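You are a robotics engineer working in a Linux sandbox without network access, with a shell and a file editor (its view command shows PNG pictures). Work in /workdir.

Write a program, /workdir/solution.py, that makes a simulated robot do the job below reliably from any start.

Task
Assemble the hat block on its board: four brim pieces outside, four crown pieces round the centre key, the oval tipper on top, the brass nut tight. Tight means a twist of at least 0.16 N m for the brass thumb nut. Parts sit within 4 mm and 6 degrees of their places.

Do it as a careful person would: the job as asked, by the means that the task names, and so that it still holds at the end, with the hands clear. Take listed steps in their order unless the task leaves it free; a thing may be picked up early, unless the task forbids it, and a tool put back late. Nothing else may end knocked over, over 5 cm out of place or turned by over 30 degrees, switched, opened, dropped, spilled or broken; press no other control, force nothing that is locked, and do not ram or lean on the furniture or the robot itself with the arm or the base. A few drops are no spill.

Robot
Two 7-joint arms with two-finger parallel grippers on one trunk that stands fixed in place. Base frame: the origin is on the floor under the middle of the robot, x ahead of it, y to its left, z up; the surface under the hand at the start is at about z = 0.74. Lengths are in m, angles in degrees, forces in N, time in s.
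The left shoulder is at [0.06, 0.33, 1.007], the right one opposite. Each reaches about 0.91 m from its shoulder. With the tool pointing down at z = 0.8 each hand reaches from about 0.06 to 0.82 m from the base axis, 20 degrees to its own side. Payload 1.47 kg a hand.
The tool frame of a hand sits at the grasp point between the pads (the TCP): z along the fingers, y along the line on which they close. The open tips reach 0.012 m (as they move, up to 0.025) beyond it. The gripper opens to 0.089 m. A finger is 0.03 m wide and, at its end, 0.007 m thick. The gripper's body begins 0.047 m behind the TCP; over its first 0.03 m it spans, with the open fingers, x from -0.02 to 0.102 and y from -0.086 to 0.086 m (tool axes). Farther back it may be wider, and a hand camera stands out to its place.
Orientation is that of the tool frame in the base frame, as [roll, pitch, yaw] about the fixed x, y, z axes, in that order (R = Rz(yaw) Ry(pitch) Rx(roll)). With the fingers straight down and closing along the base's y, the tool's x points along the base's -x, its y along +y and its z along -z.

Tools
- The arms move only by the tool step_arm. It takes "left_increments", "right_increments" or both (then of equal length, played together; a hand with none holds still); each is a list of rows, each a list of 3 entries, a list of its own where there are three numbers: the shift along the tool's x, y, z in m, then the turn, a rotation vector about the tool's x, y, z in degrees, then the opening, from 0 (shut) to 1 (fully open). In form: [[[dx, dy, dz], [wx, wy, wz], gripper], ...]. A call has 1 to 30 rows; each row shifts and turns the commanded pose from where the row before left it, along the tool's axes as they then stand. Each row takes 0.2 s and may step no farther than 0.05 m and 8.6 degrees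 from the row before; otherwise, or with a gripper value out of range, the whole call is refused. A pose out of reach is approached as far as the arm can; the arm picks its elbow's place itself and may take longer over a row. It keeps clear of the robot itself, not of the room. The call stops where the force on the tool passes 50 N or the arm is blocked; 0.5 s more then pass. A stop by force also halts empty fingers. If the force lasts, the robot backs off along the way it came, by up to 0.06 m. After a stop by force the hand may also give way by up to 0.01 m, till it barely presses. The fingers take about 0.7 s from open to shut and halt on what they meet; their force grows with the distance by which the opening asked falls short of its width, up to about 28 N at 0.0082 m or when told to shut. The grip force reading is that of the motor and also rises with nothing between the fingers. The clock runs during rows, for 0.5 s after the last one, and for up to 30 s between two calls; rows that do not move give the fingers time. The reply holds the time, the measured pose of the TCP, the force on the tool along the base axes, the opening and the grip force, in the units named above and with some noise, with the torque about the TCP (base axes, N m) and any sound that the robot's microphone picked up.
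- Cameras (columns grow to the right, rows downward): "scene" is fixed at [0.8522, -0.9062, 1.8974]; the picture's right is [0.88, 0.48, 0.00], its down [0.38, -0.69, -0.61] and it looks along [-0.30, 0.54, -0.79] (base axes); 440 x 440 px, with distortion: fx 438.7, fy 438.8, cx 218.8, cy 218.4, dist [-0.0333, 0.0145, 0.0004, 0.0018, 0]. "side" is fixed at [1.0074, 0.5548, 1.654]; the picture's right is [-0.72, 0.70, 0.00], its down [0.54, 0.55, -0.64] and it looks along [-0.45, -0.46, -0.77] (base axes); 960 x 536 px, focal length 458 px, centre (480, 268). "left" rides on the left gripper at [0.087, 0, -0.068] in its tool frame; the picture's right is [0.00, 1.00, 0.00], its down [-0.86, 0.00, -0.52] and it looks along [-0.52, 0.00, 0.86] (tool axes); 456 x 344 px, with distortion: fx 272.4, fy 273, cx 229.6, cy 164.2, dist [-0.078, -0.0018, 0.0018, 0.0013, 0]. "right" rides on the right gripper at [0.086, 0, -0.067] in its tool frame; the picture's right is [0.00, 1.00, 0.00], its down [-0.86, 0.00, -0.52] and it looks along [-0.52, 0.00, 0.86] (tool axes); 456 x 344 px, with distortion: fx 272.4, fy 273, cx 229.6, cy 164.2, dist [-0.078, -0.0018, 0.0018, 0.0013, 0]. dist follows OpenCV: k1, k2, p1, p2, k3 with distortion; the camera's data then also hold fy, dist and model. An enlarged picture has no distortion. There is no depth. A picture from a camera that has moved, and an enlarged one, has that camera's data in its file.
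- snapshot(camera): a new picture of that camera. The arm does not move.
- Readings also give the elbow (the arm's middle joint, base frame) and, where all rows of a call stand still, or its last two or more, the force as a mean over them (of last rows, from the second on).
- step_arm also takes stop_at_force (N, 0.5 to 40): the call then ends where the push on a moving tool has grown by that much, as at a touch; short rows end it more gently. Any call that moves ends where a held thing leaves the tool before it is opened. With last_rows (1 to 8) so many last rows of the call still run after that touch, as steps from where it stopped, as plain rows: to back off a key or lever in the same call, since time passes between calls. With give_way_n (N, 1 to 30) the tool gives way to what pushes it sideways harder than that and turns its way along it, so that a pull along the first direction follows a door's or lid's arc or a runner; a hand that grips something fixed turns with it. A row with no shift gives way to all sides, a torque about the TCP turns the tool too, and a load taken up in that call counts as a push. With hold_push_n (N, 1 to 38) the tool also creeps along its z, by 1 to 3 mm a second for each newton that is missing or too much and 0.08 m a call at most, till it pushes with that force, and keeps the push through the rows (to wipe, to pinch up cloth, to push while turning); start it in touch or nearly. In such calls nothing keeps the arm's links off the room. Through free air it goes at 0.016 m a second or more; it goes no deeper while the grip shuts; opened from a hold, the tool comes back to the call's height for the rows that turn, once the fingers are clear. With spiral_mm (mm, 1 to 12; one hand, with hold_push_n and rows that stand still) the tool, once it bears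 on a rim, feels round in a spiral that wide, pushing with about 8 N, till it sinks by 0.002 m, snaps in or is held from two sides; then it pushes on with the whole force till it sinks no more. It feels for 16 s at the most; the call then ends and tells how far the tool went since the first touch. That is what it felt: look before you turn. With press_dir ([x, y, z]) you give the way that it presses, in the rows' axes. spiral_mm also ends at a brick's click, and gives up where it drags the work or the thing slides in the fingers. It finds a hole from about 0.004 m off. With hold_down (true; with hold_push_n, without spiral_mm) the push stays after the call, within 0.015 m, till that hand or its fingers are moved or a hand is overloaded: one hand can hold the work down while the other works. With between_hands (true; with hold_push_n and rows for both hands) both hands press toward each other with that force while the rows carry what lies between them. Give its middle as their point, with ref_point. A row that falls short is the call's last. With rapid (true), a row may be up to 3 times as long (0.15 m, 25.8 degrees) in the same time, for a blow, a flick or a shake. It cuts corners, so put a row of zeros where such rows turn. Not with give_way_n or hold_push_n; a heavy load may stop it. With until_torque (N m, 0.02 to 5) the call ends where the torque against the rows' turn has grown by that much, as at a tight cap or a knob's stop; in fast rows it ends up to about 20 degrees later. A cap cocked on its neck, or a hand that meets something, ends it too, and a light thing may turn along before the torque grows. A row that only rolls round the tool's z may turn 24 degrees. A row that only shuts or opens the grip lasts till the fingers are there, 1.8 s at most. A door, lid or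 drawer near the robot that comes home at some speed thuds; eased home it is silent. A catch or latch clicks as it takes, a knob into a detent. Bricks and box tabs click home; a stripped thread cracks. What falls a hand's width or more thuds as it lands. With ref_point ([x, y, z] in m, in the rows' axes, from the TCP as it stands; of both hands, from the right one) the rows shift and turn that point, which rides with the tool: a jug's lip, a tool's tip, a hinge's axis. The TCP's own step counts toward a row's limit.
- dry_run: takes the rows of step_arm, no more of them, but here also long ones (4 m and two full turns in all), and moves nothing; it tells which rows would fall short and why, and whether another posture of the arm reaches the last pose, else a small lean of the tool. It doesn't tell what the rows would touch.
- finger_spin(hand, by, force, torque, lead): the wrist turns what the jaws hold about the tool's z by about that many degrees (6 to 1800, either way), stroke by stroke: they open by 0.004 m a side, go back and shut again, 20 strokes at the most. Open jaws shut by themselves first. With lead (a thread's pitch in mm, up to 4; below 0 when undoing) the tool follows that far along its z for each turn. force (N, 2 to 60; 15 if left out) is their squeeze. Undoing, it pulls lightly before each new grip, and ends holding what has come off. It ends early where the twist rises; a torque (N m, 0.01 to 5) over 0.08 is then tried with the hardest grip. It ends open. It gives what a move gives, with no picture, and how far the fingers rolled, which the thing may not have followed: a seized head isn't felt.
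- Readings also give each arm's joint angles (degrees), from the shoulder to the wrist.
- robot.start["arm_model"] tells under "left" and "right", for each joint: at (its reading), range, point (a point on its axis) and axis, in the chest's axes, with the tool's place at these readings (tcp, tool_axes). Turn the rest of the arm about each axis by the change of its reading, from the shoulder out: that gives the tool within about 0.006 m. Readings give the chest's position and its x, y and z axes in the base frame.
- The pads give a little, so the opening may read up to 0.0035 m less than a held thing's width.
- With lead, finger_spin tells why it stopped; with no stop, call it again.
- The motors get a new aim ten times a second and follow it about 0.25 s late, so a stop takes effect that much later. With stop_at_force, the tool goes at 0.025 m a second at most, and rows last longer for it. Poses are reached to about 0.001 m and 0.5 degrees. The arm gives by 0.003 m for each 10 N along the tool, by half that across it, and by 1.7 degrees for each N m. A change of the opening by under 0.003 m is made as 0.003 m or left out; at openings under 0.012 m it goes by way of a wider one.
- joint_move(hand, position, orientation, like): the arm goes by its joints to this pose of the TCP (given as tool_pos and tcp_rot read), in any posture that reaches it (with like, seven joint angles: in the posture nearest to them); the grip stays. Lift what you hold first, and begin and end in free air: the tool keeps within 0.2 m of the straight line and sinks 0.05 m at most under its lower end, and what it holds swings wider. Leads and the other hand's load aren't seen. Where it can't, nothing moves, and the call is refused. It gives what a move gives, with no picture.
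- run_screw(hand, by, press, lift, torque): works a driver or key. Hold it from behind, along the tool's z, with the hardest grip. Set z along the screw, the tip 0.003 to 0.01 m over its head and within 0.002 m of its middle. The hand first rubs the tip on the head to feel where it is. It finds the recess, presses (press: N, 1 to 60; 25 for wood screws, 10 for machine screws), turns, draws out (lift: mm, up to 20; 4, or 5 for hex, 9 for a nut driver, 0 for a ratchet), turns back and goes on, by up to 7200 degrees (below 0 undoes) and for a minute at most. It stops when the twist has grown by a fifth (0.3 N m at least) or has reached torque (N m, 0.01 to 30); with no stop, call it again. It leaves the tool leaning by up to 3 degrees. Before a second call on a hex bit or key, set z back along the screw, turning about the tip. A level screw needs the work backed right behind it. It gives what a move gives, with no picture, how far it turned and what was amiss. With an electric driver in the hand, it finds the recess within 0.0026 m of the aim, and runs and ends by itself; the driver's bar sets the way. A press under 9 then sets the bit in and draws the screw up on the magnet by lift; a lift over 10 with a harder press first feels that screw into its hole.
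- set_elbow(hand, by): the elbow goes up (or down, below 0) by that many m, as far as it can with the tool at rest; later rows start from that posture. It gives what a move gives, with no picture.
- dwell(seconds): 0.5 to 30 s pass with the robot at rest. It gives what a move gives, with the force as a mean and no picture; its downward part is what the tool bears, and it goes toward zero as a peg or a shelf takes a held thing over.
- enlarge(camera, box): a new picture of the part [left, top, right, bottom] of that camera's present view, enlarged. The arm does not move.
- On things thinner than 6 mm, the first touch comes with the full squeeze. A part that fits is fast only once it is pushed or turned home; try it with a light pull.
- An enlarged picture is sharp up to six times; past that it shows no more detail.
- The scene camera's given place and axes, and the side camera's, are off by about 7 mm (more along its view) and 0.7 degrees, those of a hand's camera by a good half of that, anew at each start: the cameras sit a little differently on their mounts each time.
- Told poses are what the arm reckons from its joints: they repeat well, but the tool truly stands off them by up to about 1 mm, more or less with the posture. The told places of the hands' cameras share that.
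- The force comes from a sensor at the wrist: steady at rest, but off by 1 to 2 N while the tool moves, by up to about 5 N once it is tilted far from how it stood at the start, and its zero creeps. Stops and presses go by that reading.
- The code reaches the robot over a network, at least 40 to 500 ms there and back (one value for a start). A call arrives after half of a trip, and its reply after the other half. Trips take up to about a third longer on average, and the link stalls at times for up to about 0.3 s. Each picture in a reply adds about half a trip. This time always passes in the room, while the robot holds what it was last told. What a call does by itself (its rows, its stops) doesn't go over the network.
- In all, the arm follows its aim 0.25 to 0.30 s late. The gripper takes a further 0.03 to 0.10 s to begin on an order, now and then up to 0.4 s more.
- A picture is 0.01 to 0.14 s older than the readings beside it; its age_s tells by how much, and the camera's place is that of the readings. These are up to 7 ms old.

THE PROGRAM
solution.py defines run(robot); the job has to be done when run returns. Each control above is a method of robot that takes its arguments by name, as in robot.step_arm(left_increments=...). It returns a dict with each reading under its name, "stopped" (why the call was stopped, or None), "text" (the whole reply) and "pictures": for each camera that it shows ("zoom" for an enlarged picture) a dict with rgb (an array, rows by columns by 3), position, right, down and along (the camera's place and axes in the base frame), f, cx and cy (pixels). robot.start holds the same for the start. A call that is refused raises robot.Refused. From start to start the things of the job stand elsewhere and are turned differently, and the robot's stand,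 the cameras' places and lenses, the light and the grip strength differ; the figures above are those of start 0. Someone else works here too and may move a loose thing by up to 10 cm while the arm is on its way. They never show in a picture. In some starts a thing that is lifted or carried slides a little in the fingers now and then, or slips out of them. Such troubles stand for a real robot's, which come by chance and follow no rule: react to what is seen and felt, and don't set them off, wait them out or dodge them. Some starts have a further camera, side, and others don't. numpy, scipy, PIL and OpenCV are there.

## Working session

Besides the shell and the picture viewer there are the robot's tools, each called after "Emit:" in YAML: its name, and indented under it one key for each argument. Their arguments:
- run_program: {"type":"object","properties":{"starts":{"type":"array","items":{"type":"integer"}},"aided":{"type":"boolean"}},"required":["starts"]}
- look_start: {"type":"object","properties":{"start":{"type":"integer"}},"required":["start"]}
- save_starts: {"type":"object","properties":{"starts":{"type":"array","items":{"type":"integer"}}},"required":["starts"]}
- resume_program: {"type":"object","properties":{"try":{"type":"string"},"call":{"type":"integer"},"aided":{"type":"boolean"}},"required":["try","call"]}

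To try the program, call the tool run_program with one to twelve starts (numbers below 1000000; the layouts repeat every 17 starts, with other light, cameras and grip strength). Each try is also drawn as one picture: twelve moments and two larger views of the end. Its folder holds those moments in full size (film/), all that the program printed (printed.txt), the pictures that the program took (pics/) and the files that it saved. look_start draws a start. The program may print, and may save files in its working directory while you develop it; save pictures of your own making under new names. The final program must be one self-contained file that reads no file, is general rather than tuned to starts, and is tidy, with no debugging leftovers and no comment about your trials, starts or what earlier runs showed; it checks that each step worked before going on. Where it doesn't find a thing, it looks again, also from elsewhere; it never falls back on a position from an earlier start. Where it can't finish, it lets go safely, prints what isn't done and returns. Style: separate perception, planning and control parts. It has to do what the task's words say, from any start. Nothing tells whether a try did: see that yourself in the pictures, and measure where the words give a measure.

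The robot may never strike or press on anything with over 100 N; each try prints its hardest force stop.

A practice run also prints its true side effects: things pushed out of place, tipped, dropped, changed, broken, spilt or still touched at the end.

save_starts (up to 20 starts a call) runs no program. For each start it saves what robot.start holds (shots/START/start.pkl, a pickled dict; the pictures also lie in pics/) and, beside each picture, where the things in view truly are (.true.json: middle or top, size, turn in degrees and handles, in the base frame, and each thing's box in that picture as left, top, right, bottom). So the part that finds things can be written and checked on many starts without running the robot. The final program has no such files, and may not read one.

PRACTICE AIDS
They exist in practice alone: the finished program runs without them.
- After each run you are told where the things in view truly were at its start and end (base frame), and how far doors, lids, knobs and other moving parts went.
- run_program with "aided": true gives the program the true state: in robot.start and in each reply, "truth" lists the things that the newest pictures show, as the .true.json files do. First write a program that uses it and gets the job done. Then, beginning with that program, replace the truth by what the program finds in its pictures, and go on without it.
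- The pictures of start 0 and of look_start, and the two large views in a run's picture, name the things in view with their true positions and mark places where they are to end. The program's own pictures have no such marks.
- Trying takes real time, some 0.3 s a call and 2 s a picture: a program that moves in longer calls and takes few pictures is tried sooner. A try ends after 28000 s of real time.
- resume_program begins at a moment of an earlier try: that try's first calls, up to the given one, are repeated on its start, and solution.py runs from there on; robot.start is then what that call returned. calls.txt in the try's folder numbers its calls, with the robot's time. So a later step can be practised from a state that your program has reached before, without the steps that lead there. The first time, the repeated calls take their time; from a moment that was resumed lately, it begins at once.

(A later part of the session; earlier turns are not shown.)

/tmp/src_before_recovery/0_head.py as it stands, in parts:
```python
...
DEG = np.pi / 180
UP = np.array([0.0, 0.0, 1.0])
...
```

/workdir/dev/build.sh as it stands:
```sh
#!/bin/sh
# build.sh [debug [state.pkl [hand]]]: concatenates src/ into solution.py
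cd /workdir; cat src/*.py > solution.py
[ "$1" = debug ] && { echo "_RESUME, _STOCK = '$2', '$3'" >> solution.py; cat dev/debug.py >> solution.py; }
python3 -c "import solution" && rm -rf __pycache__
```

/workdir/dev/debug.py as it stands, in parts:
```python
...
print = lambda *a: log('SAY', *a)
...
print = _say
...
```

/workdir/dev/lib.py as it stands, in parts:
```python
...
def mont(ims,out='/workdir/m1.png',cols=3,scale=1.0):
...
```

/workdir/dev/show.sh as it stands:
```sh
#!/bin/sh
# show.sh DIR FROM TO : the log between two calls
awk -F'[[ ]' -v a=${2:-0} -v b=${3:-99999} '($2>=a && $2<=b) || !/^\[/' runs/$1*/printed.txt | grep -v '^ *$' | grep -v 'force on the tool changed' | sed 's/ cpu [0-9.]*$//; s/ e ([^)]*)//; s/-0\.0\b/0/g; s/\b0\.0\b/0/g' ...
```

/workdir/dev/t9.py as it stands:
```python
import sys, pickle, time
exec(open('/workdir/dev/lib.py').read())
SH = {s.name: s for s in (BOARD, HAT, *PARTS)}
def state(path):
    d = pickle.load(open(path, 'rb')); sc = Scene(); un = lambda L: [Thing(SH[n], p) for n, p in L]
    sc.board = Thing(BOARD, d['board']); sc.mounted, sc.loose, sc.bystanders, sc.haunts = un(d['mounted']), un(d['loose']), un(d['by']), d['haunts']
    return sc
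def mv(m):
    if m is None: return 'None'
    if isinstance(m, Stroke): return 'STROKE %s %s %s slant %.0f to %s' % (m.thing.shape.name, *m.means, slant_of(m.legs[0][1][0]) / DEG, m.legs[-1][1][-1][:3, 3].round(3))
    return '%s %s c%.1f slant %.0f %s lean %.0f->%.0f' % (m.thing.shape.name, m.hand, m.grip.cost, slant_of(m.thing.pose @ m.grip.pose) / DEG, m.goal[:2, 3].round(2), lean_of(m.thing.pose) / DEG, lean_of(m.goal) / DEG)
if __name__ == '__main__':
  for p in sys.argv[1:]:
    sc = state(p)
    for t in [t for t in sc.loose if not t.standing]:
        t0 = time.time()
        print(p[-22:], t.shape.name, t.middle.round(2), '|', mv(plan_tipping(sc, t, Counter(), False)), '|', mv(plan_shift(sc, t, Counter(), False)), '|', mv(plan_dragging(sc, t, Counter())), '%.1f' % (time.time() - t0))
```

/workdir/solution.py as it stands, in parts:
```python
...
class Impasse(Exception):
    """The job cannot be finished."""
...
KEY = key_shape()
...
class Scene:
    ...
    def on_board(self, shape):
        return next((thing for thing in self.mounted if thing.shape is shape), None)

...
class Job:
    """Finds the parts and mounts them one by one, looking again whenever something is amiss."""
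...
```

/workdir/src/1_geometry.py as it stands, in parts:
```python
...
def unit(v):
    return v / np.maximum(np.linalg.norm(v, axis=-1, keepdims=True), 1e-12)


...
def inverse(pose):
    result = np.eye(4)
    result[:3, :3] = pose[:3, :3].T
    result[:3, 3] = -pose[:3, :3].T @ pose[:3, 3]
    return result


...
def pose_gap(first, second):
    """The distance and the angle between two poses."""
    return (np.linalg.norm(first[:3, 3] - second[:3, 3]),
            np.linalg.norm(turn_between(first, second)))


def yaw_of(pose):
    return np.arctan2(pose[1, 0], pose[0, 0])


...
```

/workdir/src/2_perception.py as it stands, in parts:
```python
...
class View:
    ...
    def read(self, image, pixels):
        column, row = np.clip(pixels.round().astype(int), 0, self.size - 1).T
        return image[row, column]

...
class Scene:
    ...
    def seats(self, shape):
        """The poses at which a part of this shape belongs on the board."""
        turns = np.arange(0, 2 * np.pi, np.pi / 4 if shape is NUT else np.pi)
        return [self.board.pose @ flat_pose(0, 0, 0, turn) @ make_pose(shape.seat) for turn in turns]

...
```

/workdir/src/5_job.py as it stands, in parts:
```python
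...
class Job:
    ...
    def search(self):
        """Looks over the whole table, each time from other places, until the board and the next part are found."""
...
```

```bash
cd /workdir && ls runs/043_start202/pics | grep -v json | tr '\n' ' ' | cut -c1-5000 | tail -c 2600; echo; sed -n 372,396p runs/043_start202/calls.txt | tr '\n' ';'; grep -n "PLAN centre" runs/044_start202/printed.txt; W=200 dev/show.sh 044_start202 375 420
```

```text
ng 090_left.png 099_left.png 102_left.png 109_left.png 110_zoom.png 111_zoom.png 112_zoom.png 113_zoom.png 118_left.png 124_left.png 132_left.png 136_left.png 145_left.png 152_left.png 153_zoom.png 154_zoom.png 155_zoom.png 156_zoom.png 161_left.png 166_left.png 174_left.png 179_left.png 190_left.png 197_left.png 198_zoom.png 199_zoom.png 200_zoom.png 201_zoom.png 205_left.png 211_left.png 220_left.png 224_left.png 235_left.png 241_left.png 242_zoom.png 243_zoom.png 244_zoom.png 245_zoom.png 251_right.png 255_right.png 263_right.png 267_right.png 268_zoom.png 275_right.png 281_right.png 282_zoom.png 283_zoom.png 284_zoom.png 285_zoom.png 290_right.png 294_right.png 302_right.png 306_right.png 315_right.png 317_right.png 321_right.png 327_right.png 328_zoom.png 329_zoom.png 330_zoom.png 331_zoom.png 335_right.png 339_right.png 347_right.png 352_right.png 365_right.png 371_right.png 372_zoom.png 373_zoom.png 374_zoom.png 375_zoom.png 379_right.png 384_right.png 392_right.png 397_right.png 409_right.png 415_right.png 416_zoom.png 417_zoom.png 418_zoom.png 419_zoom.png 424_right.png 428_right.png 435_right.png 436_zoom.png 439_right.png 440_zoom.png 450_right.png 454_right.png 456_right.png 457_zoom.png 463_right.png 468_right.png 472_right.png 474_right.png 475_zoom.png 485_right.png 489_right.png 491_right.png 492_zoom.png 502_right.png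 506_right.png 508_right.png 509_zoom.png 517_right.png 521_right.png 523_right.png 524_zoom.png 532_right.png 536_right.png 540_right.png 542_right.png 543_zoom.png 545_right.png 547_right.png 559_right.png 562_right.png 565_right.png 568_right.png 571_right.png 574_right.png 575_zoom.png 576_zoom.png 577_zoom.png 578_zoom.png 582_right.png 586_right.png 594_right.png 595_zoom.png 598_right.png 599_zoom.png 606_right.png 610_right.png 612_right.png 613_zoom.png 617_right.png 623_right.png 627_right.png 629_right.png 630_zoom.png 638_right.png 641_right.png 646_right.png 648_right.png 649_zoom.png 658_right.png 662_right.png 664_right.png 665_zoom.png 670_right.png 676_right.png 680_right.png 682_right.png 683_zoom.png 691_right.png 694_right.png 701_right.png 707_right.png 708_zoom.png 709_zoom.png 710_zoom.png 711_zoom.png 715_right.png 720_right.png 727_right.png 730_right.png 737_right.png 744_right.png 745_zoom.png 746_zoom.png 747_zoom.png 748_zoom.png 752_right.png 757_right.png 764_right.png 765_zoom.png 768_right.png 769_zoom.png 776_right.png 781_right.png 782_zoom.png 786_right.png 787_zoom.png 792_right.png 793_zoom.png 797_right.png 798_zoom.png 802_right.png 803_zoom.png 804_zoom.png 805_zoom.png 806_zoom.png 

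372 604.3 s snapshot;373 604.4 s enlarge;374 604.5 s enlarge;375 604.6 s enlarge;376 604.7 s enlarge;377 606.7 s step_arm;378 609.7 s joint_move;379 610.9 s step_arm;380 611.0 s snapshot;381 612.2 s step_arm;382 613.2 s step_arm;383 615.8 s step_arm;384 615.9 s snapshot;385 617.2 s step_arm;386 619.4 s step_arm;387 620.6 s step_arm;388 621.9 s step_arm;389 624.4 s step_arm;390 631.0 s step_arm;391 631.0 s snapshot;392 631.1 s enlarge;393 632.8 s step_arm;394 634.5 s step_arm;395 634.5 s snapshot;396 634.6 s enlarge;210:[363 597] PLAN centre key right at [ 0.362 -0.368] c0.0 p0 r0 g(-0,0) o44 seat[0.48 0.13] cpu 0.4
[379 624]   held 0.88 (-0.5 0.3 -0.4|0 0.4 0)
[379 624]   asm True 0.84 [480.1 131.7 740.7] 173.57 (0.1 0.5 0|0 0 -0.3) (0.4 0.6 0|0 0 -0.5) (0.2 0.2 0|0 0 0)
[381 628]   feel  (0.6 -0.4 1.3|-0.2 -0.2 0.1) [-0.3 -0.5 -1.5] 
[383 628]   held 0.89 (-0.9 0.1 0.2|0 0.3 0)
[383 628]   asm True 0.86 [479.8 131.7 740.7] 173.57 (0.1 0.6 0|0 0 -0.3) (0.4 0.7 0|0 0 -0.5) (0.2 0.2 0|0 0 0)
[384 629]   feel  (-0.6 -0.6 -0.5|-0.2 -0.1 0.1) [-0.3 -0.5 -1.6] 
[388 635]   square (1.1 -1.0 0.2|-0.1 -0.1 0.2)
[389 637]   feel  (-0.2 -0.1 0.5|-0.1 -0.1 0.2) [-0.1 -0.2 -1.6] 
[390 642]   feel  (-1.0 0.8 0.8|-0.2 -0.1 0.2) [-0.1 -0.1 -1.5] 
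[391 644]   feel  (0.2 -0.1 -0.6|-0.2 0 0.2) [-0.2 -0.3 -1.4] 
[392 650]   feel  (-0.1 0.3 -0.2|-0.1 -0.1 0.2) [-0.2 -0.2 -1.3] 
[393 656]   feel  (0.2 0.2 -0.7|-0.1 -0.1 0.2) [-0.4 -0.1 -1.2] 
[394 659]   feel TOUCH (0 0.1 2.0|-0.1 -0.1 0.2) [-0.4 -0.4  0.4] [28.9, 37.0, 25.8, 81.8, -16.7, 65.2, 63.4]
[395 659]   held 0.85 (-0.6 -0.2 0|0 -1.0 0)
[396 660]   gap 28.6 -> 28.8 [-0.2 -0.3  0.2]
[397 663]   feel  (-0.6 -0.1 0.1|0 0 0) [-0.3 -0.3  0.1] 
[405 668]   asm True 0.90 [478.9 131.7 740.9] 173.59 (0.4 0.7 0|0 0 -0.5) (0.2 0.1 0|0 0 0) (0.8 0.2 0|0 0 0)
[405 668] INSP 0.91 0.93 0.92 0.92 0.79 0.73 0.91 0.95 0.79 TRUE board [0.479, 0.132] 173.0 lbp(-0.3 0.2 -0.8|0 t0) lbp(0.7 0.3 -0.8|0 t0) sbp(2.3 0.7 -0.8|1 t0) sbp(0.3 0.5 -0.8|1 t0) scp(0.6 0.9 -0.
[405 668] PLAN tipper right at [ 0.32  -0.189] c0.0 p0 r0 g(-0,0) o74 seat[0.48 0.13]
[409 674]   loose 0.97 [ 320.4 -188.4  750.5] 100.9
[410 675]   gap 74.0 -> 73.7 [-0.4 -0.5 -0.1]
[413 684]   feel  (0.3 -0.5 0.1|0.2 0.2 0) [-0.6 -0.4  0.2] 
[414 684]   loose 0.92 [ 320.3 -188.8  750.5] 100.9
[415 686]   feel  (0.1 0 -0.2|0.2 0.2 0) [-0.5 -0.3  0.2] 
[416 688]   feel  (-0.6 0.6 -0.1|0.2 0.2 0) [-0.5 -0.3  0.1] 
[417 690]   gap 0 -> 52.1 [-0.3 -0.3  0. ]
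```

```bash
cd /workdir && export OMP_NUM_THREADS=1 OPENBLAS_NUM_THREADS=1; cat runs/043_start202/pics/416_zoom.json; cat > /tmp/a.py <<'E'
exec(open('/workdir/dev/lib.py').read())
import glob
ims=[np.array(Image.open(glob.glob(f'/workdir/runs/043_start202/pics/{n}_*.png')[0]).convert('RGB')) for n in (415,416,417,418,419,450,574,707,708)]
print([i.shape for i in ims])
ims=[cv2.resize(i,(456,344),interpolation=cv2.INTER_AREA) for i in ims]
mont(ims,cols=3,scale=1.1)
E
python3 /tmp/a.py
```

```text
{"position": [0.4778, 0.1319, 1.1236], "right": [0.7405, -0.6721, 0.0019], "down": [-0.6721, -0.7405, -0.0008], "along": [0.002, -0.0007, -1.0], "f": 703.9, "cx": 410.1, "cy": 351.9, "age_s": 0.053}[(344, 456, 3), (347, 456, 3), (347, 456, 3), (347, 456, 3), (347, 456, 3), (344, 456, 3), (344, 456, 3), (344, 456, 3), (347, 456, 3)]
```

View /workdir/m1.png

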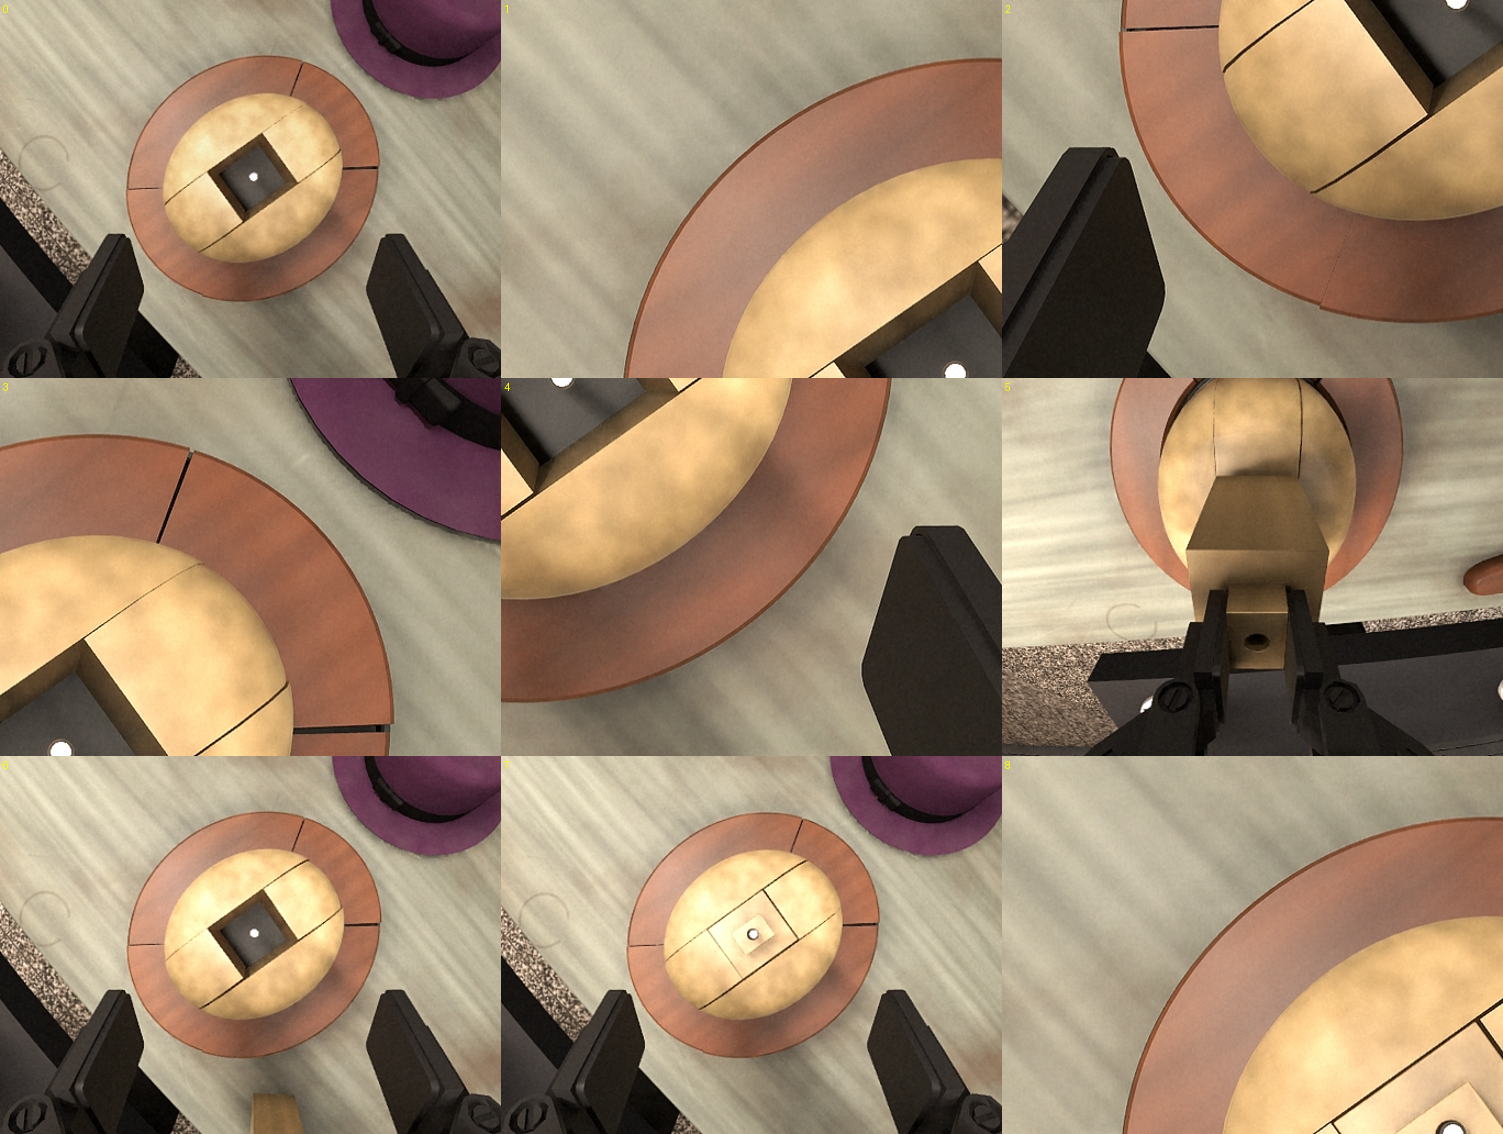

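```bash
cd /workdir && cp runs/044_start202/state0363.pkl /workdir/dev/k_state0376.pkl && dev/build.sh debug /workdir/dev/k_state0376.pkl && cat >> solution.py <<'E'

def _adv(job, _a=Job.advance):
    if job.scene.on_board(KEY): raise Impasse('test over')
    _a(job)
Job.advance = _adv
E
```

```text
(no output)
```

Emit:
resume_program:
  try: "043_start202"
  call: 376
  aided: true

```text
start 202: the program ran to its end; ended at 814 s after 102 calls; force stops 0; side effects: none; picture: runs/045_start202/film.png
truly, at the start (base frame, m): block board middle [0.479, 0.132, 0.817], turned 173.0 degrees; long brim piece middle [0.351, 0.47, 0.751], turned -91.0 degrees; long brim piece middle [0.484, 0.494, 0.751], turned -82.0 degrees; short brim piece middle [0.669, 0.433, 0.751], turned 85.0 degrees; short brim piece middle [0.651, 0.607, 0.751], turned 93.0 degrees; short crown piece middle [0.431, -0.174, 0.79], turned 122.0 degrees; short crown piece middle [0.617, -0.332, 0.79], turned -150.0 degrees; long crown piece middle [0.589, -0.093, 0.79], turned 9.0 degrees; long crown piece middle [0.686, -0.238, 0.79], turned -6.0 degrees; centre key block middle [0.363, -0.368, 0.798], turned -115.0 degrees; oval tipper middle [0.321, -0.189, 0.75], turned 101.0 degrees; brass thumb nut middle [0.511, -0.194, 0.75], turned -9.0 degrees
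truly, at the end (base frame, m): block board middle [0.48, 0.132, 0.817], turned 173.0 degrees; long brim piece middle [0.468, 0.04, 0.771], turned 173.0 degrees; long brim piece middle [0.491, 0.224, 0.771], turned -6.0 degrees; short brim piece middle [0.599, 0.119, 0.771], turned -6.0 degrees; short brim piece middle [0.361, 0.146, 0.771], turned 174.0 degrees; short crown piece middle [0.543, 0.125, 0.81], turned -6.0 degrees; short crown piece middle [0.416, 0.14, 0.81], turned 174.0 degrees; long crown piece middle [0.473, 0.077, 0.81], turned 173.0 degrees; long crown piece middle [0.486, 0.187, 0.81], turned -7.0 degrees; centre key block middle [0.48, 0.132, 0.818], turned 174.0 degrees; oval tipper middle [0.321, -0.189, 0.75], turned 101.0 degrees; brass thumb nut middle [0.511, -0.194, 0.75], turned -9.0 degrees
```

```bash
cd /workdir && W=260 dev/show.sh 045_start202 376 480 | grep -v "loose\|gap" | cut -c1-250 | head -70
```

```text
[376 0] CAL (-2.6 1.7 -1.6|-0.3 -0.2 -0.1) (-1.4 2.7 -1.2|0 0.3 -0.1)
[383 607]   asm True 0.88 [479.  131.5 741.1] 173.57 (-1.0 0.4| -0.3) (0.3 0.6 0|0 0 -0.6) (0.1 0.1 0|0 0 -0.1)
[383 607] INSP 0.90 0.91 0.92 0.93 0.75 0.80 0.93 0.94 TRUE board [0.479, 0.132] 173.0 lbp(0.7 0.3 -0.8|0 t0) lbp(-0.3 0.2 -0.8|1 t0) sbp(2.2 1.7 -0.8|1 t0) sbp(0.3 0.5 -0.8|1 t0) scp(-0.4 0.7 -0.3|0 t0) scp(-0.2 -0.3 -0.3|1 t0) lcp(-0.6 0.1 -0.3|0 t
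[383 607] PLAN centre key right at [ 0.362 -0.368] c0.0 p0 r0 g(-0,0) o44 seat[0.48 0.13]
[390 620]   feel  (-0.6 -0.5 0|0 0 0) [-0.3 -0.3  0.3] 
[392 621]   feel  (1.0 0.4 -0.2|0 -0.1 0) [-0.2 -0.3  0.3] 
[393 623]   feel  (-0.3 0 0.5|0 -0.1 0) [-0.5 -0.5  0.2] 
[399 635]   held 0.89 (-0.5 -0.1 -0.8|0 0.1 0)
[399 635]   asm True 0.84 [479.8 132.  740.7] 173.57 (-1.1 0.6| -0.3) (0.3 0.6 0|0 0 -0.6) (0.1 0.2 0|0 0 -0.2)
[401 638]   feel  (0.3 -0.2 -0.4|-0.2 0 0.2) [-0.1 -0.4 -1.5] 
[403 638]   held 0.90 (-0.6 -0.2 -0.9|0 0.1 0)
[403 638]   asm True 0.86 [479.9 131.9 740.7] 173.57 (-1.1 0.7| -0.3) (0.3 0.7 0|0 0 -0.6) (0.1 0.2 0|0 0 -0.2)
[404 640]   feel  (0.1 0.4 0.6|-0.1 0 0.2) [-0.2 -0.3 -1.5] 
[408 645]   square (0.1 -0.6 0.3|0.3 0.2 0)
[409 647]   feel  (0.5 0.5 1.1|0.3 0.2 0) [-0.2 -0.3 -1.6] 
[410 650]   feel  (0.5 0.8 -1.1|0.2 0.3 0) [-0.6 -0.3 -1.5] 
[411 652]   feel TOUCH (-0.3 0.8 7.8|0.4 -0.2 0) [-0.5 -0.1  0.2] [29.2, 33.6, 27.6, 70.7, -15.0, 78.8, 62.0]
[412 652]   held 0.85 (-0.2 0 -0.2|0 -0.8 0)
[413 655]   feel TOUCH (0.5 0.8 7.8|-0.1 0 0.1) [-0.5 -0.1  0.4] [29.3, 33.6, 27.5, 70.8, -14.9, 78.8, 61.9]
[415 673]   feel  (-0.1 -0.1 0|-0.2 0.1 0.9) [-1.8  0.   6. ] 
[415 673]   WIGGLE False [-1.8  0.   6. ]
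[416 673]   held 0.82 (-0.9 -0.1 -1.0|0 0.8 0)
[416 673] SAY The centre key did not go in; trying again.
[416 673]   TRUTH ckb[0.479, 0.131, 0.918] y175.0 t1
[419 676]   held 0.89 (-1.2 -0.2 -0.7|0 1.0 0)
[419 676]   asm True 0.86 [479.8 131.7 740.5] 173.57 (-1.1 0.6| -0.3) (0.4 0.9 0|0 0 -0.5) (0.2 0.3 0|0 0 -0.2)
[420 678]   feel  (-0.2 0.5 1.1|0.1 -0.1 -0.4) [-0.5 -0.2 -1.6] 
[422 681]   square (-0.2 0.2 0.2|0.1 -0.1 -0.1)
[423 683]   feel  (0 0.7 0.4|0.1 -0.1 -0.2) [-0.6 -0.3 -1.5] 
[424 686]   feel TOUCH (-0.3 0.8 7.1|0.1 -0.1 -0.2) [-0.5 -0.5  0.2] [30.9, 34.4, 26.0, 66.7, -13.5, 82.4, 61.2]
[425 686]   held 0.88 (-1.0 -0.2 -0.7|0 1.0 0)
[426 689]   feel TOUCH (-0.3 0.2 6.2|0 0.1 0.1) [-0.5 -0.5 -1.2] [30.7, 34.2, 25.9, 67.1, -13.3, 82.1, 61.1]
[428 708]   feel  (0.5 -0.7 0.1|0.3 0.1 0.1) [-2.8 -0.9  6.1] 
[428 708]   WIGGLE True [-2.8 -0.9  6.1]
[429 709]   feel TOUCH (0.2 -0.5 5.9|0.3 0.3 0.2) [-0.6 -0.2  0.2] [30.7, 33.6, 25.0, 70.3, -12.4, 79.3, 60.7]
[430 709]   held 0.75 (-1.4 -0.1 -1.6|0 1.7 0)
[431 712]   feel  (-0.2 0.7 6.0|-0.1 -0.1 -0.1) [-3.2 -1.8  7.4] 
[433 730]   feel  (0 0.1 -0.4|0.2 -0.1 0.3) [-2.6  0.5  5.6] 
[433 730]   WIGGLE False [-2.6  0.5  5.6]
[434 730]   held 0.76 (-1.5 -0.1 -2.2|0 2.3 0)
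[434 730] SAY The centre key did not go in; trying again.
[434 730]   TRUTH ckb[0.478, 0.133, 0.917] y174.0 t2
[437 733]   held 0.87 (-1.8 -0.4 -2.0|0 2.2 0)
[437 733]   asm True 0.87 [480.2 131.8 740.6] 173.58 (-1.2 0.7| -0.3) (0.5 1.0 0|0 0 -0.5) (0.2 0.4 0|0 0 -0.2)
[438 736]   feel  (0 -0.5 0.9|0.3 -0.4 0) [-0.5 -0.8 -1.5] 
[441 740]   square (-0.2 0 -0.5|0 -0.1 0)
[442 742]   feel  (-0.1 0.3 -0.2|0 -0.1 -0.1) [-0.5 -0.3 -1.7] 
[443 745]   feel TOUCH (-0.1 0.2 7.5|0.1 -0.1 -0.1) [-0.6  0.1  0. ] [32.1, 34.9, 23.6, 65.4, -11.4, 83.2, 59.9]
[444 745]   held 0.87 (-1.8 -0.3 -1.8|0 2.1 0)
[445 747]   feel TOUCH (0 0.2 7.5|0.2 0 0.1) [-0.7 -0.1  0.5] [32.0, 34.7, 23.5, 65.7, -11.3, 82.9, 59.7]
[446 753]   stopped step_arm stopped in row 1 (right hand): it sank and bears again, or is held from two sides; the commanded pose is now the measured one
[447 754]   feel  (0.2 -0.4 -0.5|0 -0.1 -0.2) [-1.2 -0.4 -2. ] 
[447 754]   WIGGLE True [-1.2 -0.4 -2. ]
[448 755]   feel TOUCH (-0.3 0 7.8|0.1 -0.2 -0.2) [-0.7 -0.1  0.3] [31.8, 34.4, 23.1, 68.5, -11.2, 80.2, 59.9]
[449 755]   held 0.82 (-1.1 -0.1 -1.8|0 0.6 0)
[450 759]   feel TOUCH (-0.8 0.6 7.7|0 -0.3 0) [-0.6 -0.6  0.2] [31.9, 34.1, 23.0, 69.0, -11.3, 79.8, 60.1]
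[451 768]   stopped step_arm stopped in row 1 (right hand): it sank and bears again, or is held from two sides; the commanded pose is now the measured one
[452 769]   feel  (-0.2 -0.1 -0.6|-0.1 -0.1 0.1) [-1.3  0.  -2.1] 
[452 769]   WIGGLE False [-1.3  0.  -2.1]
[453 769]   held 0.76 (-1.8 0.3 -2.4|0 2.3 0)
[453 769] SAY The centre key did not go in; trying again.
[453 769]   TRUTH ckb[0.479, 0.131, 0.919] y173.0 t2
[456 772]   held 0.92 (-1.9 0 -2.2|0 2.2 0)
[456 772]   asm True 0.87 [480.1 131.9 740.8] 173.58 (-1.2 0.7| -0.3) (0.5 1.1 0|0 0 -0.4) (0.2 0.5 0|0 0 -0.2)
[457 774]   feel  (0.8 0.1 0|0 -0.2 -0.1) [-0.3 -0.3 -1.5] 
[457 774]   square (0.8 0.1 0|0 -0.2 -0.1)
[458 777]   feel  (0.3 0.3 -0.3|0 -0.2 -0.1) [-0.7 -0.3 -1.6] 
[459 780]   feel  (-0.6 -0.2 -0.1|0 -0.3 -0.1) [ 0.4 -0.3 -1.8] 
[460 782]   feel TOUCH (-0.1 0.3 7.2|0 -0.2 -0.1) [-0.4 -0.3 -1.7] [32.7, 34.4, 22.3, 68.3, -10.8, 80.7, 59.9]
[461 782]   held 0.87 (-2.0 -0.3 -2.1|0 2.0 0)
```

```bash
cd /workdir && W=260 dev/show.sh 045_start202 461 480 | grep -v "loose\|gap" | cut -c1-250 | head -30; grep -h "INSP" runs/045_start202/printed.txt | cut -c1-500;  grep -h "INSP" runs/044_start202/printed.txt | tail -6 | cut -c1-500 | sed 's/.*scp(\(.*\)scp/scp(\1scp/'; echo; for r in runs/041_* runs/042_* runs/03[6-9]_* runs/040_*; do [ -f $r/printed.txt ] && echo -n "$(basename $r):$(grep -c 'key did not go in' $r/printed.txt)/$(grep -c 'WIGGLE' $r/printed.txt) "; done
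```

```text
[461 782]   held 0.87 (-2.0 -0.3 -2.1|0 2.0 0)
[462 784]   feel TOUCH (0.1 0.6 7.0|0 0 0) [-0.6 -0.4  0. ] [32.8, 34.5, 22.2, 68.2, -10.8, 80.6, 59.8]
[464 795]   feel  (0.1 -0.1 0.8|0.2 0.1 0.3) [-0.3 -0.3 -1.6] 
[464 795]   WIGGLE True [-0.3 -0.3 -1.6]
[465 798]   feel  (-0.1 0.3 -0.5|0.2 0.1 0.3) [-0.5 -0.3 -1.6] 
[466 800]   feel  (0.9 0.1 2.2|0.2 0.2 0.3) [-0.8 -0.4  1.2] 
[467 800]   held 0.86 (-2.9 -0.1 -1.9|0 2.6 0)
[469 804]   feel  (0.3 0.1 -1.1|0.2 0.2 0.3) [-0.3 -0.4  0.4] 
[477 808]   asm True 0.86 [479.2 131.4 741.3] 173.57 (0.6 0.9| -0.3) (0.2 0.4 0|0 0 -0.1) (0.9 0.4 0|0 0 -0.2)
[477 808] INSP 0.89 0.88 0.90 0.91 0.76 0.71 0.90 0.93 0.75 TRUE board [0.48, 0.132] 173.0 lbp(0.7 0.3 -0.8|0 t0) lbp(-0.3 0.2 -0.8|1 t0) sbp(1.2 1.6 -0.8|1 t0) sbp(1.3 0.6 -0.8|1 t0) scp(-0.4 0.7 -0.3|1 t0) scp(0.7 -0.1 -0.3|1 t0) lcp(0.2 1.2 -0.3|0
[477 808] SAY Giving up, because test over.
[477 808]   TRUTH 
[478 814] SAY Not done: a tipper is not on the board.
[478 814] SAY Not done: a thumb nut is not on the board.
[478 814] SAY Not done: the nut is not tight.
[478 814] END TRUE board [0.48, 0.132] 173.0 lbp(0.7 0.3 -0.8|0 t0) lbp(-0.3 0.2 -0.8|1 t0) sbp(1.2 1.6 -0.8|1 t0) sbp(1.3 0.6 -0.8|1 t0) scp(-0.4 0.7 -0.3|1 t0) scp(0.7 -0.1 -0.3|1 t0) lcp(0.2 1.2 -0.3|0 t0) lcp(-0.7 1.1 -0.3|0 t0) ck(0 0 -0.8|1 t0)
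[383 607] INSP 0.90 0.91 0.92 0.93 0.75 0.80 0.93 0.94 TRUE board [0.479, 0.132] 173.0 lbp(0.7 0.3 -0.8|0 t0) lbp(-0.3 0.2 -0.8|1 t0) sbp(2.2 1.7 -0.8|1 t0) sbp(0.3 0.5 -0.8|1 t0) scp(-0.4 0.7 -0.3|0 t0) scp(-0.2 -0.3 -0.3|1 t0) lcp(-0.6 0.1 -0.3|0 t0) lcp(0.4 0.2 -0.3|0 t0)
[477 808] INSP 0.89 0.88 0.90 0.91 0.76 0.71 0.90 0.93 0.75 TRUE board [0.48, 0.132] 173.0 lbp(0.7 0.3 -0.8|0 t0) lbp(-0.3 0.2 -0.8|1 t0) sbp(1.2 1.6 -0.8|1 t0) sbp(1.3 0.6 -0.8|1 t0) scp(-0.4 0.7 -0.3|1 t0) scp(0.7 -0.1 -0.3|1 t0) lcp(0.2 1.2 -0.3|0 t0) lcp(-0.7 1.1 -0.3|0 t0) ck(0.0 0.0 -0.8|1 t0)
scp(0.6 0.9 -0.3|0 t0) scp(0.7 -0.1 -0.3|1 t0)
scp(0.6 0.9 -0.3|0 t0) scp(0.6 0.9 -0.3|0 t0) lcp(0.4 0.2 -0.3|0 t0)
scp(0.6 0.9 -0.3|1 t0) scp(0.6 0.9 -0.3|0 t0) lcp(-0.6 0.1 -0.3|1 t0) lcp(0.4 0.2 -0.3|0 t0)
scp(0.6 0.9 -0.3|1 t0) scp(0.6 0.9 -0.3|0 t0) lcp(-0.6 0.1 -0.3|1 t0) lcp(0.4 0.2 -0.3|0 t0) ck(-1.0 -0.1 -0.8|1 t0)
scp(0.6 0.9 -0.3|1 t0) scp(0.7 -0.1 -0.3|0 t0) lcp(-0.6 0.1 -0.3|1 t0) lcp(0.4 0.2 -0.3|0 t0) ck(-0.9 -1.1 -0.8|0 t0) t(-0.9 -1.1 -0.7|0 t0)
scp(0.6 0.9 -0.3|1 t0) scp(0.6 0.9 -0.3|0 t0) lcp(-0.6 0.1 -0.3|1 t0) lcp(0.4 0.2 -0.3|0 t0) ck(-0.9 -1.1 -0.8|0 t0) t(-0.9 -1.1 -0.7|0 t0) tn(0.0 0.0 -0.4|-3 t0)

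041_start100:0/1 041_start101:0/2 041_start102:0/1 041_start103:0/1 041_start104:0/3 041_start105:0/0 041_start106:0/1 041_start107:0/3 041_start108:0/0 041_start109:0/1 041_start110:0/1 041_start111:0/0 042_start112:0/0 042_start113:0/2 042_start114:0/1 042_start115:1/1 042_start116:0/0 042_start117:1/1 042_start118:0/2 042_start119:0/1 042_start120:0/1 042_start121:0/0 036_start5:0/0 037_start0:0/0 037_start11:0/0 037_start14:0/0 037_start6:0/0 038_start11:0/0 039_start11:0/0 039_start14:0/0 039_start6:0/0 039_start7:0/0 040_start5:0/0 
```

```bash
cd /workdir && export OMP_NUM_THREADS=1 OPENBLAS_NUM_THREADS=1; cat > dev/t11.py <<'E'
import sys
__name__='x'
exec(open('/workdir/dev/t9.py').read())
for pre in sys.argv[1:]:
  for r in sorted(glob.glob(f'/workdir/runs/{pre}*')):
    for p in sorted(glob.glob(r+'/state*.pkl')):
        sc=state(p)
        if len(sc.mounted)==8:
            out=[]
            for t in sc.mounted[4:]:
                s=min(sc.seats(t.shape),key=lambda s:sum(pose_gap(s,t.pose))); d=inverse(s)@t.pose
                o=unit(t.shape.seat*(1,1,0))
                out.append('%5.1f %5.1f %4.1fd'%(d[:3,3]@o*1e3,d[:3,3]@np.cross(UP,o)*1e3,yaw_of(d)/DEG))
            txt=open(r+'/printed.txt').read(); k=txt[txt.find('PLAN centre key'):txt.find('PLAN tipper')]
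            print(r[-12:],' | '.join(out),' wig',k.count('WIGGLE'),'touch',k.count('TOUCH')); break
E
python3 dev/t11.py 041 042 044; W=200 dev/show.sh 044_start202 228 290 | grep -v loose
```

```text
041_start100   0.5  -0.6 -0.0d |   0.4   0.0 -0.2d |   0.1  -0.5 -0.2d |  -0.2   0.4  0.3d  wig 0 touch 0
041_start101  -0.0   0.5  0.2d |   0.5   0.3 -0.2d |   0.5  -0.2 -0.5d |  -0.2  -0.4 -0.5d  wig 0 touch 1
041_start102   0.5   0.5 -0.0d |   0.6   0.5  0.3d |   0.3  -0.0 -0.2d |   0.5   0.0  0.0d  wig 0 touch 0
041_start103   0.3  -0.1  0.1d |   0.5   0.6 -0.2d |   0.3  -0.6 -0.3d |  -0.2   0.1 -0.6d  wig 0 touch 0
041_start104   0.1   0.7 -0.0d |   0.5  -0.4  0.2d |   0.0   0.4  0.0d |  -0.1  -0.5 -0.0d  wig 1 touch 3
041_start105   0.5   0.5  0.3d |   0.5   0.4  0.5d |   0.3   0.2  0.0d |   0.3  -0.2 -0.4d  wig 0 touch 1
041_start106   0.2  -0.4 -0.1d |   0.6  -0.4 -0.2d |   0.4  -0.3  0.2d |   0.1   0.6  0.2d  wig 1 touch 3
041_start107   0.2  -0.5  0.0d |   0.4   0.2 -0.3d |   0.3  -0.6 -0.2d |  -0.4   0.0 -0.3d  wig 2 touch 5
041_start108   0.5  -0.2 -0.6d |   0.6  -0.3  0.1d |  -0.5  -1.0 -0.5d |   0.5   0.3 -0.2d  wig 0 touch 1
041_start109   0.4   0.5  0.2d |   0.1   0.3  0.5d |   0.3  -0.6 -0.4d |  -0.1   0.0 -0.6d  wig 1 touch 4
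041_start110   0.4   0.9  0.2d |   0.5   0.3  0.3d |   0.0   0.4 -0.4d |   0.4   0.0 -0.2d  wig 1 touch 2
041_start111  -0.5   0.5 -0.2d |   0.6   0.1  0.3d |   0.4   0.1 -0.3d |   0.1  -0.2 -0.3d  wig 0 touch 0
042_start113  -0.4  -0.3  0.3d |   0.5   0.4 -0.3d |  -0.4  -0.9 -0.5d |  -0.1   0.3 -0.2d  wig 1 touch 2
042_start114   0.6  -0.0 -0.0d |   0.3   0.8  0.2d |   0.6   0.2 -0.2d |   0.2  -0.6 -0.3d  wig 1 touch 4
042_start115   0.2   0.9  0.5d |   0.1   0.3  0.5d |   0.4  -0.1 -0.1d |  -0.1   1.7  0.6d  wig 1 touch 6
042_start116   0.4   0.5 -0.6d |   0.3   0.6  0.2d |   0.2  -0.5 -0.0d |   0.5  -0.2  0.1d  wig 0 touch 0
042_start117   0.4  -0.3 -0.4d |   0.1   0.7  0.2d |   0.3   0.2  0.4d |  -0.1  -1.2 -0.7d  wig 1 touch 3
042_start118   0.4  -0.0 -0.2d |   0.5   0.8  0.0d |   0.4   0.0 -0.3d |  -0.6  -0.4 -0.4d  wig 1 touch 2
042_start119   0.0   0.4 -0.1d |   0.7   0.4 -0.1d |   0.2  -0.1  0.2d |   0.0   0.9  0.6d  wig 1 touch 4
042_start120   0.0   0.1 -0.0d |   0.2  -0.2 -0.1d |  -0.7  -0.0 -0.4d |  -0.3   0.3  0.0d  wig 1 touch 4
042_start121   0.5  -0.2  0.0d |   0.5  -0.4  0.1d |   0.3   0.3 -0.0d |  -0.2   0.1 -0.2d  wig 0 touch 1
044_start202   0.7  -0.5 -0.1d |   0.0   0.4 -0.3d |   0.6  -0.3 -0.5d |   0.2  -0.2  0.0d  wig 0 touch 1
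[231 398]   square (0 0.2 -0.1|0.4 -0.3 0)
[232 400]   feel  (-0.2 -0.4 -0.6|0.3 -0.3 0) [ 0.  -0.1 -1.4] 
[233 402]   feel  (0 -0.2 0.6|0.4 -0.3 0) [-0.1  0.  -1.7] 
[234 403]   feel  (0 0.1 -0.5|0.3 -0.3 0) [ 0.  -0.3 -1.7] 
[235 404]   feel  (-0.2 0.4 1.8|0.2 -0.4 0) [-0.9 -0.4  1.5] 
[236 404]   held 0.68 (-0.6 -0.2 1.4|0 0.7 0)
[237 407]   gap 60.5 -> 60.5 [-0.2 -0.1  0.2]
[238 410]   feel  (0.3 0.2 -0.2|0.3 -0.4 0) [-0.3  0.   0. ] 
[246 414]   asm True 0.89 [479.1 131.8 741.5] 173.57 (0.8 0.3 0|0 0 0.4) (-0.1 0.2| 0.4) (0.7 -0.6 0|0 -0.1 -0.1)
[246 414] INSP 0.92 0.94 0.93 0.93 0.81 TRUE board [0.479, 0.132] 173.0 lbp(-0.3 0.2 -0.8|0 t0) lbp(0.7 0.3 -0.8|0 t0) sbp(2.3 0.7 -0.8|1 t0) sbp(0.3 0.5 -0.8|1 t0) scp(0.7 -0.1 -0.3|1 t0)
[246 414] PLAN short crown piece right at [ 0.43  -0.174] c0.0 p0 r0 g(-4,0) o77 seat[0.54 0.12]
[251 422]   gap 76.7 -> 76.8 [0.1 0.  0.2]
[253 427]   feel  (-0.6 0.2 0.6|0 0.2 -0.2) [ 0.  -0.1  0.3] 
[255 429]   feel  (0.8 -0.1 -0.5|0 0.2 -0.1) [0.  0.  0.1] 
[256 431]   feel  (-0.2 -0.1 -0.3|0 0.2 -0.1) [-0.1  0.   0.2] 
[257 433]   gap 0 -> 54.0 [-0.6 -0.6  1.2]
[261 443]   held 0.89 (-0.4 -0.4 1.6|0 -0.8 0)
[261 443]   asm True 0.77 [480.2 132.3 740.9] 173.56 (0.9 0.2 0|0 0 0.4) (-0.1 0.2| 0.4) (0.7 -0.6 0|0 -0.1 -0.1)
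[264 452]   feel  (-0.3 0.1 -0.6|-0.1 0.2 -0.1) [-0.1  0.1 -1.4] 
[265 452]   held 0.94 (-0.6 -0.2 2.1|0 -0.7 0)
[265 452]   asm True 0.83 [480.  132.1 740.7] 173.56 (0.8 0.1 0|0 0 0.4) (-0.1 0.2| 0.4) (0.7 -0.6 0|0 -0.1 -0.1)
[266 453]   feel  (-0.2 0.1 -0.5|-0.1 0.1 -0.1) [-0.3 -0.1 -1.4] 
[266 453]   square (-0.2 0.1 -0.5|-0.1 0.1 -0.1)
[267 456]   feel  (-0.1 0.4 -0.3|-0.1 0 -0.1) [-0.2 -0.1 -1.3] 
[268 458]   feel  (0.2 0.6 0.2|-0.1 0 -0.1) [-0.5  0.1 -1.4] 
[269 459]   feel TOUCH (-1.1 0 1.1|0 0 -0.1) [-1.2 -0.1 -0.1] [43.3, 44.3, 0.8, 72.7, -1.2, 62.7, 50.9]
[270 459]   held 0.90 (-0.6 -0.1 1.6|0 -0.4 0)
[271 461]   feel TOUCH (-1.4 0 4.7|-0.1 0.1 -0.1) [-0.5  0.2 -1.5] [43.3, 44.4, 0.8, 72.7, -1.2, 62.7, 50.9]
[272 461]   held 0.89 (-0.5 -0.2 1.6|0 -0.3 0)
[273 462]   gap 60.5 -> 60.5 [-0.2 -0.1  0.1]
[274 465]   feel  (0.1 0.1 1.4|0 0 0.1) [-0.2  0.   0.3] 
[282 470]   asm True 0.88 [479.2 131.8 741.5] 173.56 (0 0.3| 0.3) (0.7 -0.5 0|0 -0.1 -0.1) (0 0.3 0|0 0 -0.3)
[282 470] INSP 0.93 0.94 0.91 0.92 0.80 0.78 TRUE board [0.479, 0.132] 173.0 lbp(-0.3 0.2 -0.8|0 t0) lbp(0.7 0.3 -0.8|0 t0) sbp(2.3 0.7 -0.8|1 t0) sbp(0.3 0.5 -0.8|1 t0) scp(0.6 0.9 -0.3|0 t0) scp(0.7
[282 470] PLAN long crown piece right at [ 0.686 -0.238] c0.3 p0 r0 g(14,3) o75 seat[0.48 0.18]
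[287 478]   gap 74.8 -> 74.9 [-0.2  0.1  0.5]
[289 484]   feel  (0.5 0 -0.7|0 0.1 0.2) [-0.3 -0.1  0.3] 
```

```bash
cd /workdir && cat > dev/t12.py <<'E'
import glob,re,sys
for r in sorted(glob.glob('/workdir/runs/0*')):
    try: L=open(r+'/printed.txt').read().split('\n')
    except: continue
    plan='';drop=False
    for i,l in enumerate(L):
        if ' PLAN ' in l: plan=l; drop=False
        if 'DROPPING' in l: drop=l.split('row')[1]
        if 'left the fingers' in l and 'SAY' in l and (len(sys.argv)<2 or re.search(sys.argv[1],plan)):
            print(r[-13:], 'H'+drop if drop else 'NAT', plan.split('PLAN')[1][:48] if plan else '', '|', L[i+1].split('TRUTH')[-1][:60], '|', next((m.split('TRUTH')[-1][:50] for m in L[i:i+8] if 'FALLEN' in m),''))
E
python3 dev/t12.py | grep NAT | cut -c1-190; python3 dev/t12.py "tipper|nut" | grep -v NAT | cut -c1-190
```

```text
ns/012_start1 NAT  long crown piece right at [ 0.689 -0.192] c1.1  | [356 617]   asm True 0.70 [538.7  71.6 740.4] 92.82 (-0.6 1. | 
s/021_start12 NAT  long crown piece right at [ 0.397 -0.387] c0.3  |   | 
s/021_start14 NAT  long brim piece left at [0.5   0.391] c0.0 p0 r |   | 
ns/021_start4 NAT  short brim piece left at [0.63  0.465] c0.0 p0  |   | 
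ns/021_start7 NAT  long crown piece right at [ 0.491 -0.244] c0.3  |   | 
ns/021_start7 NAT  centre key right at [ 0.484 -0.429] c0.0 p0 r0  |  ckb[0.364, -0.436, 0.77] y-179.0 t90 | 
ns/021_start9 NAT  tipper right at [ 0.354 -0.175] c0.0 p0 r0 g(-0 |   | 
ns/023_start0 NAT  short brim piece left at [0.753 0.478] c0.5 p-8 |  sbp[0.477, 0.168, 0.784] y92.0 t11 | 
s/023_start13 NAT  long crown piece right at [ 0.745 -0.376] c0.3  |   | 
s/023_start13 NAT  long crown piece right at [ 0.705 -0.365] c0.3  |  lcp[0.635, -0.406, 0.767] y18.0 t90 | 
s/023_start16 NAT  short brim piece left at [0.595 0.577] c0.5 p0  |   | 
s/023_start16 NAT  short crown piece right at [ 0.386 -0.239] c0.0 |  scp[0.336, -0.339, 0.781] y153.0 t90 | 
ns/023_start5 NAT  centre key right at [ 0.387 -0.34 ] c0.0 p0 r0  |  ckb[0.574, -0.034, 0.781] y137.0 t89 | 
ns/025_start5 NAT  thumb nut right at [ 0.402 -0.262] c0.0 p0 r0 g |   | 
/041_start102 NAT  thumb nut right at [ 0.429 -0.392] c0.0 p0 r0 g |   | 
/041_start105 NAT  short brim piece left at [0.761 0.388] c0.0 p0  |   |  [([0.543, 0.486, 0.751], 0), ([0.759, 0.39, 0.751
/041_start109 NAT  thumb nut right at [ 0.386 -0.391] c0.0 p0 r0 g |   | 
/042_start112 NAT  long brim piece left at [0.443 0.443] c0.0 p0 r |   | 
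/042_start115 NAT  short crown piece right at [ 0.531 -0.325] c0.0 |   | 
/042_start118 NAT  short crown piece right at [ 0.386 -0.24 ] c0.0 |  scp[0.322, -0.313, 0.767] y164.0 t90 |  [([0.441, 0.023, 0.81], 0), ([0.322, -0.313, 0.76
/042_start118 NAT  short crown piece right at [ 0.342 -0.247] c0.0 |  scp[0.482, -0.217, 0.774] y20.0 t90 |  [([0.441, 0.023, 0.81], 0), ([0.482, -0.217, 0.77
/042_start120 NAT  centre key right at [ 0.62  -0.446] c0.0 p0 r0  |  ckb[0.513, -0.377, 0.771] y16.0 t90 |  [([0.513, -0.377, 0.77], 90)] cpu 3.7
/042_start120 NAT  centre key right at [ 0.567 -0.434] c0.0 p0 r0  |  ckb[0.618, -0.232, 0.805] y-171.0 t20 |  [([0.607, -0.176, 0.767], 90)] cpu 4.2
/042_start121 NAT  long brim piece left at [0.456 0.398] c0.0 p0 r |   | 
/042_start121 NAT  short crown piece right at [ 0.55  -0.415] c0.0 |  scp[0.635, -0.333, 0.773] y-95.0 t90 |  [([0.466, -0.162, 0.79], 0), ([0.635, -0.333, 0.7
/042_start121 NAT  tipper right at [ 0.251 -0.264] c1.6 p22 r-0 g( |   | 
/042_start121 NAT  tipper right at [ 0.291 -0.239] c6.0 p22 r-12 g |   | 
/042_start121 NAT  tipper right at [ 0.298 -0.236] c5.3 p-15 r13 g |  ot[0.61, -0.104, 0.011] y0.0 t179 |  [([0.61, -0.104, 0.011], 180)] cpu 7.4
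/042_start113 H 10 [ 0.46 -0.05  0.95]  thumb nut right at [ 0.365 -0.219] c0.0 p0 r0 g |   | 
/042_start118 H 0 [ 0.29 -0.17  0.95]  tipper right at [ 0.287 -0.176] c0.0 p0 r0 g(-0 |  ot[0.319, -0.168, 0.751] y-71.0 t180 |  [([0.319, -0.168, 0.751], 180)] cpu 7.6
/042_start119 H 5 [ 0.39 -0.13  0.95]  tipper right at [ 0.334 -0.201] c0.0 p0 r0 g(-0 |  ot[0.364, -0.144, 0.751] y79.0 t180 |  [([0.364, -0.144, 0.751], 180)] cpu 7.7
/042_start121 H 2 [ 0.27 -0.25  0.95]  tipper right at [ 0.264 -0.257] c0.0 p0 r0 g(0, |   | 
```

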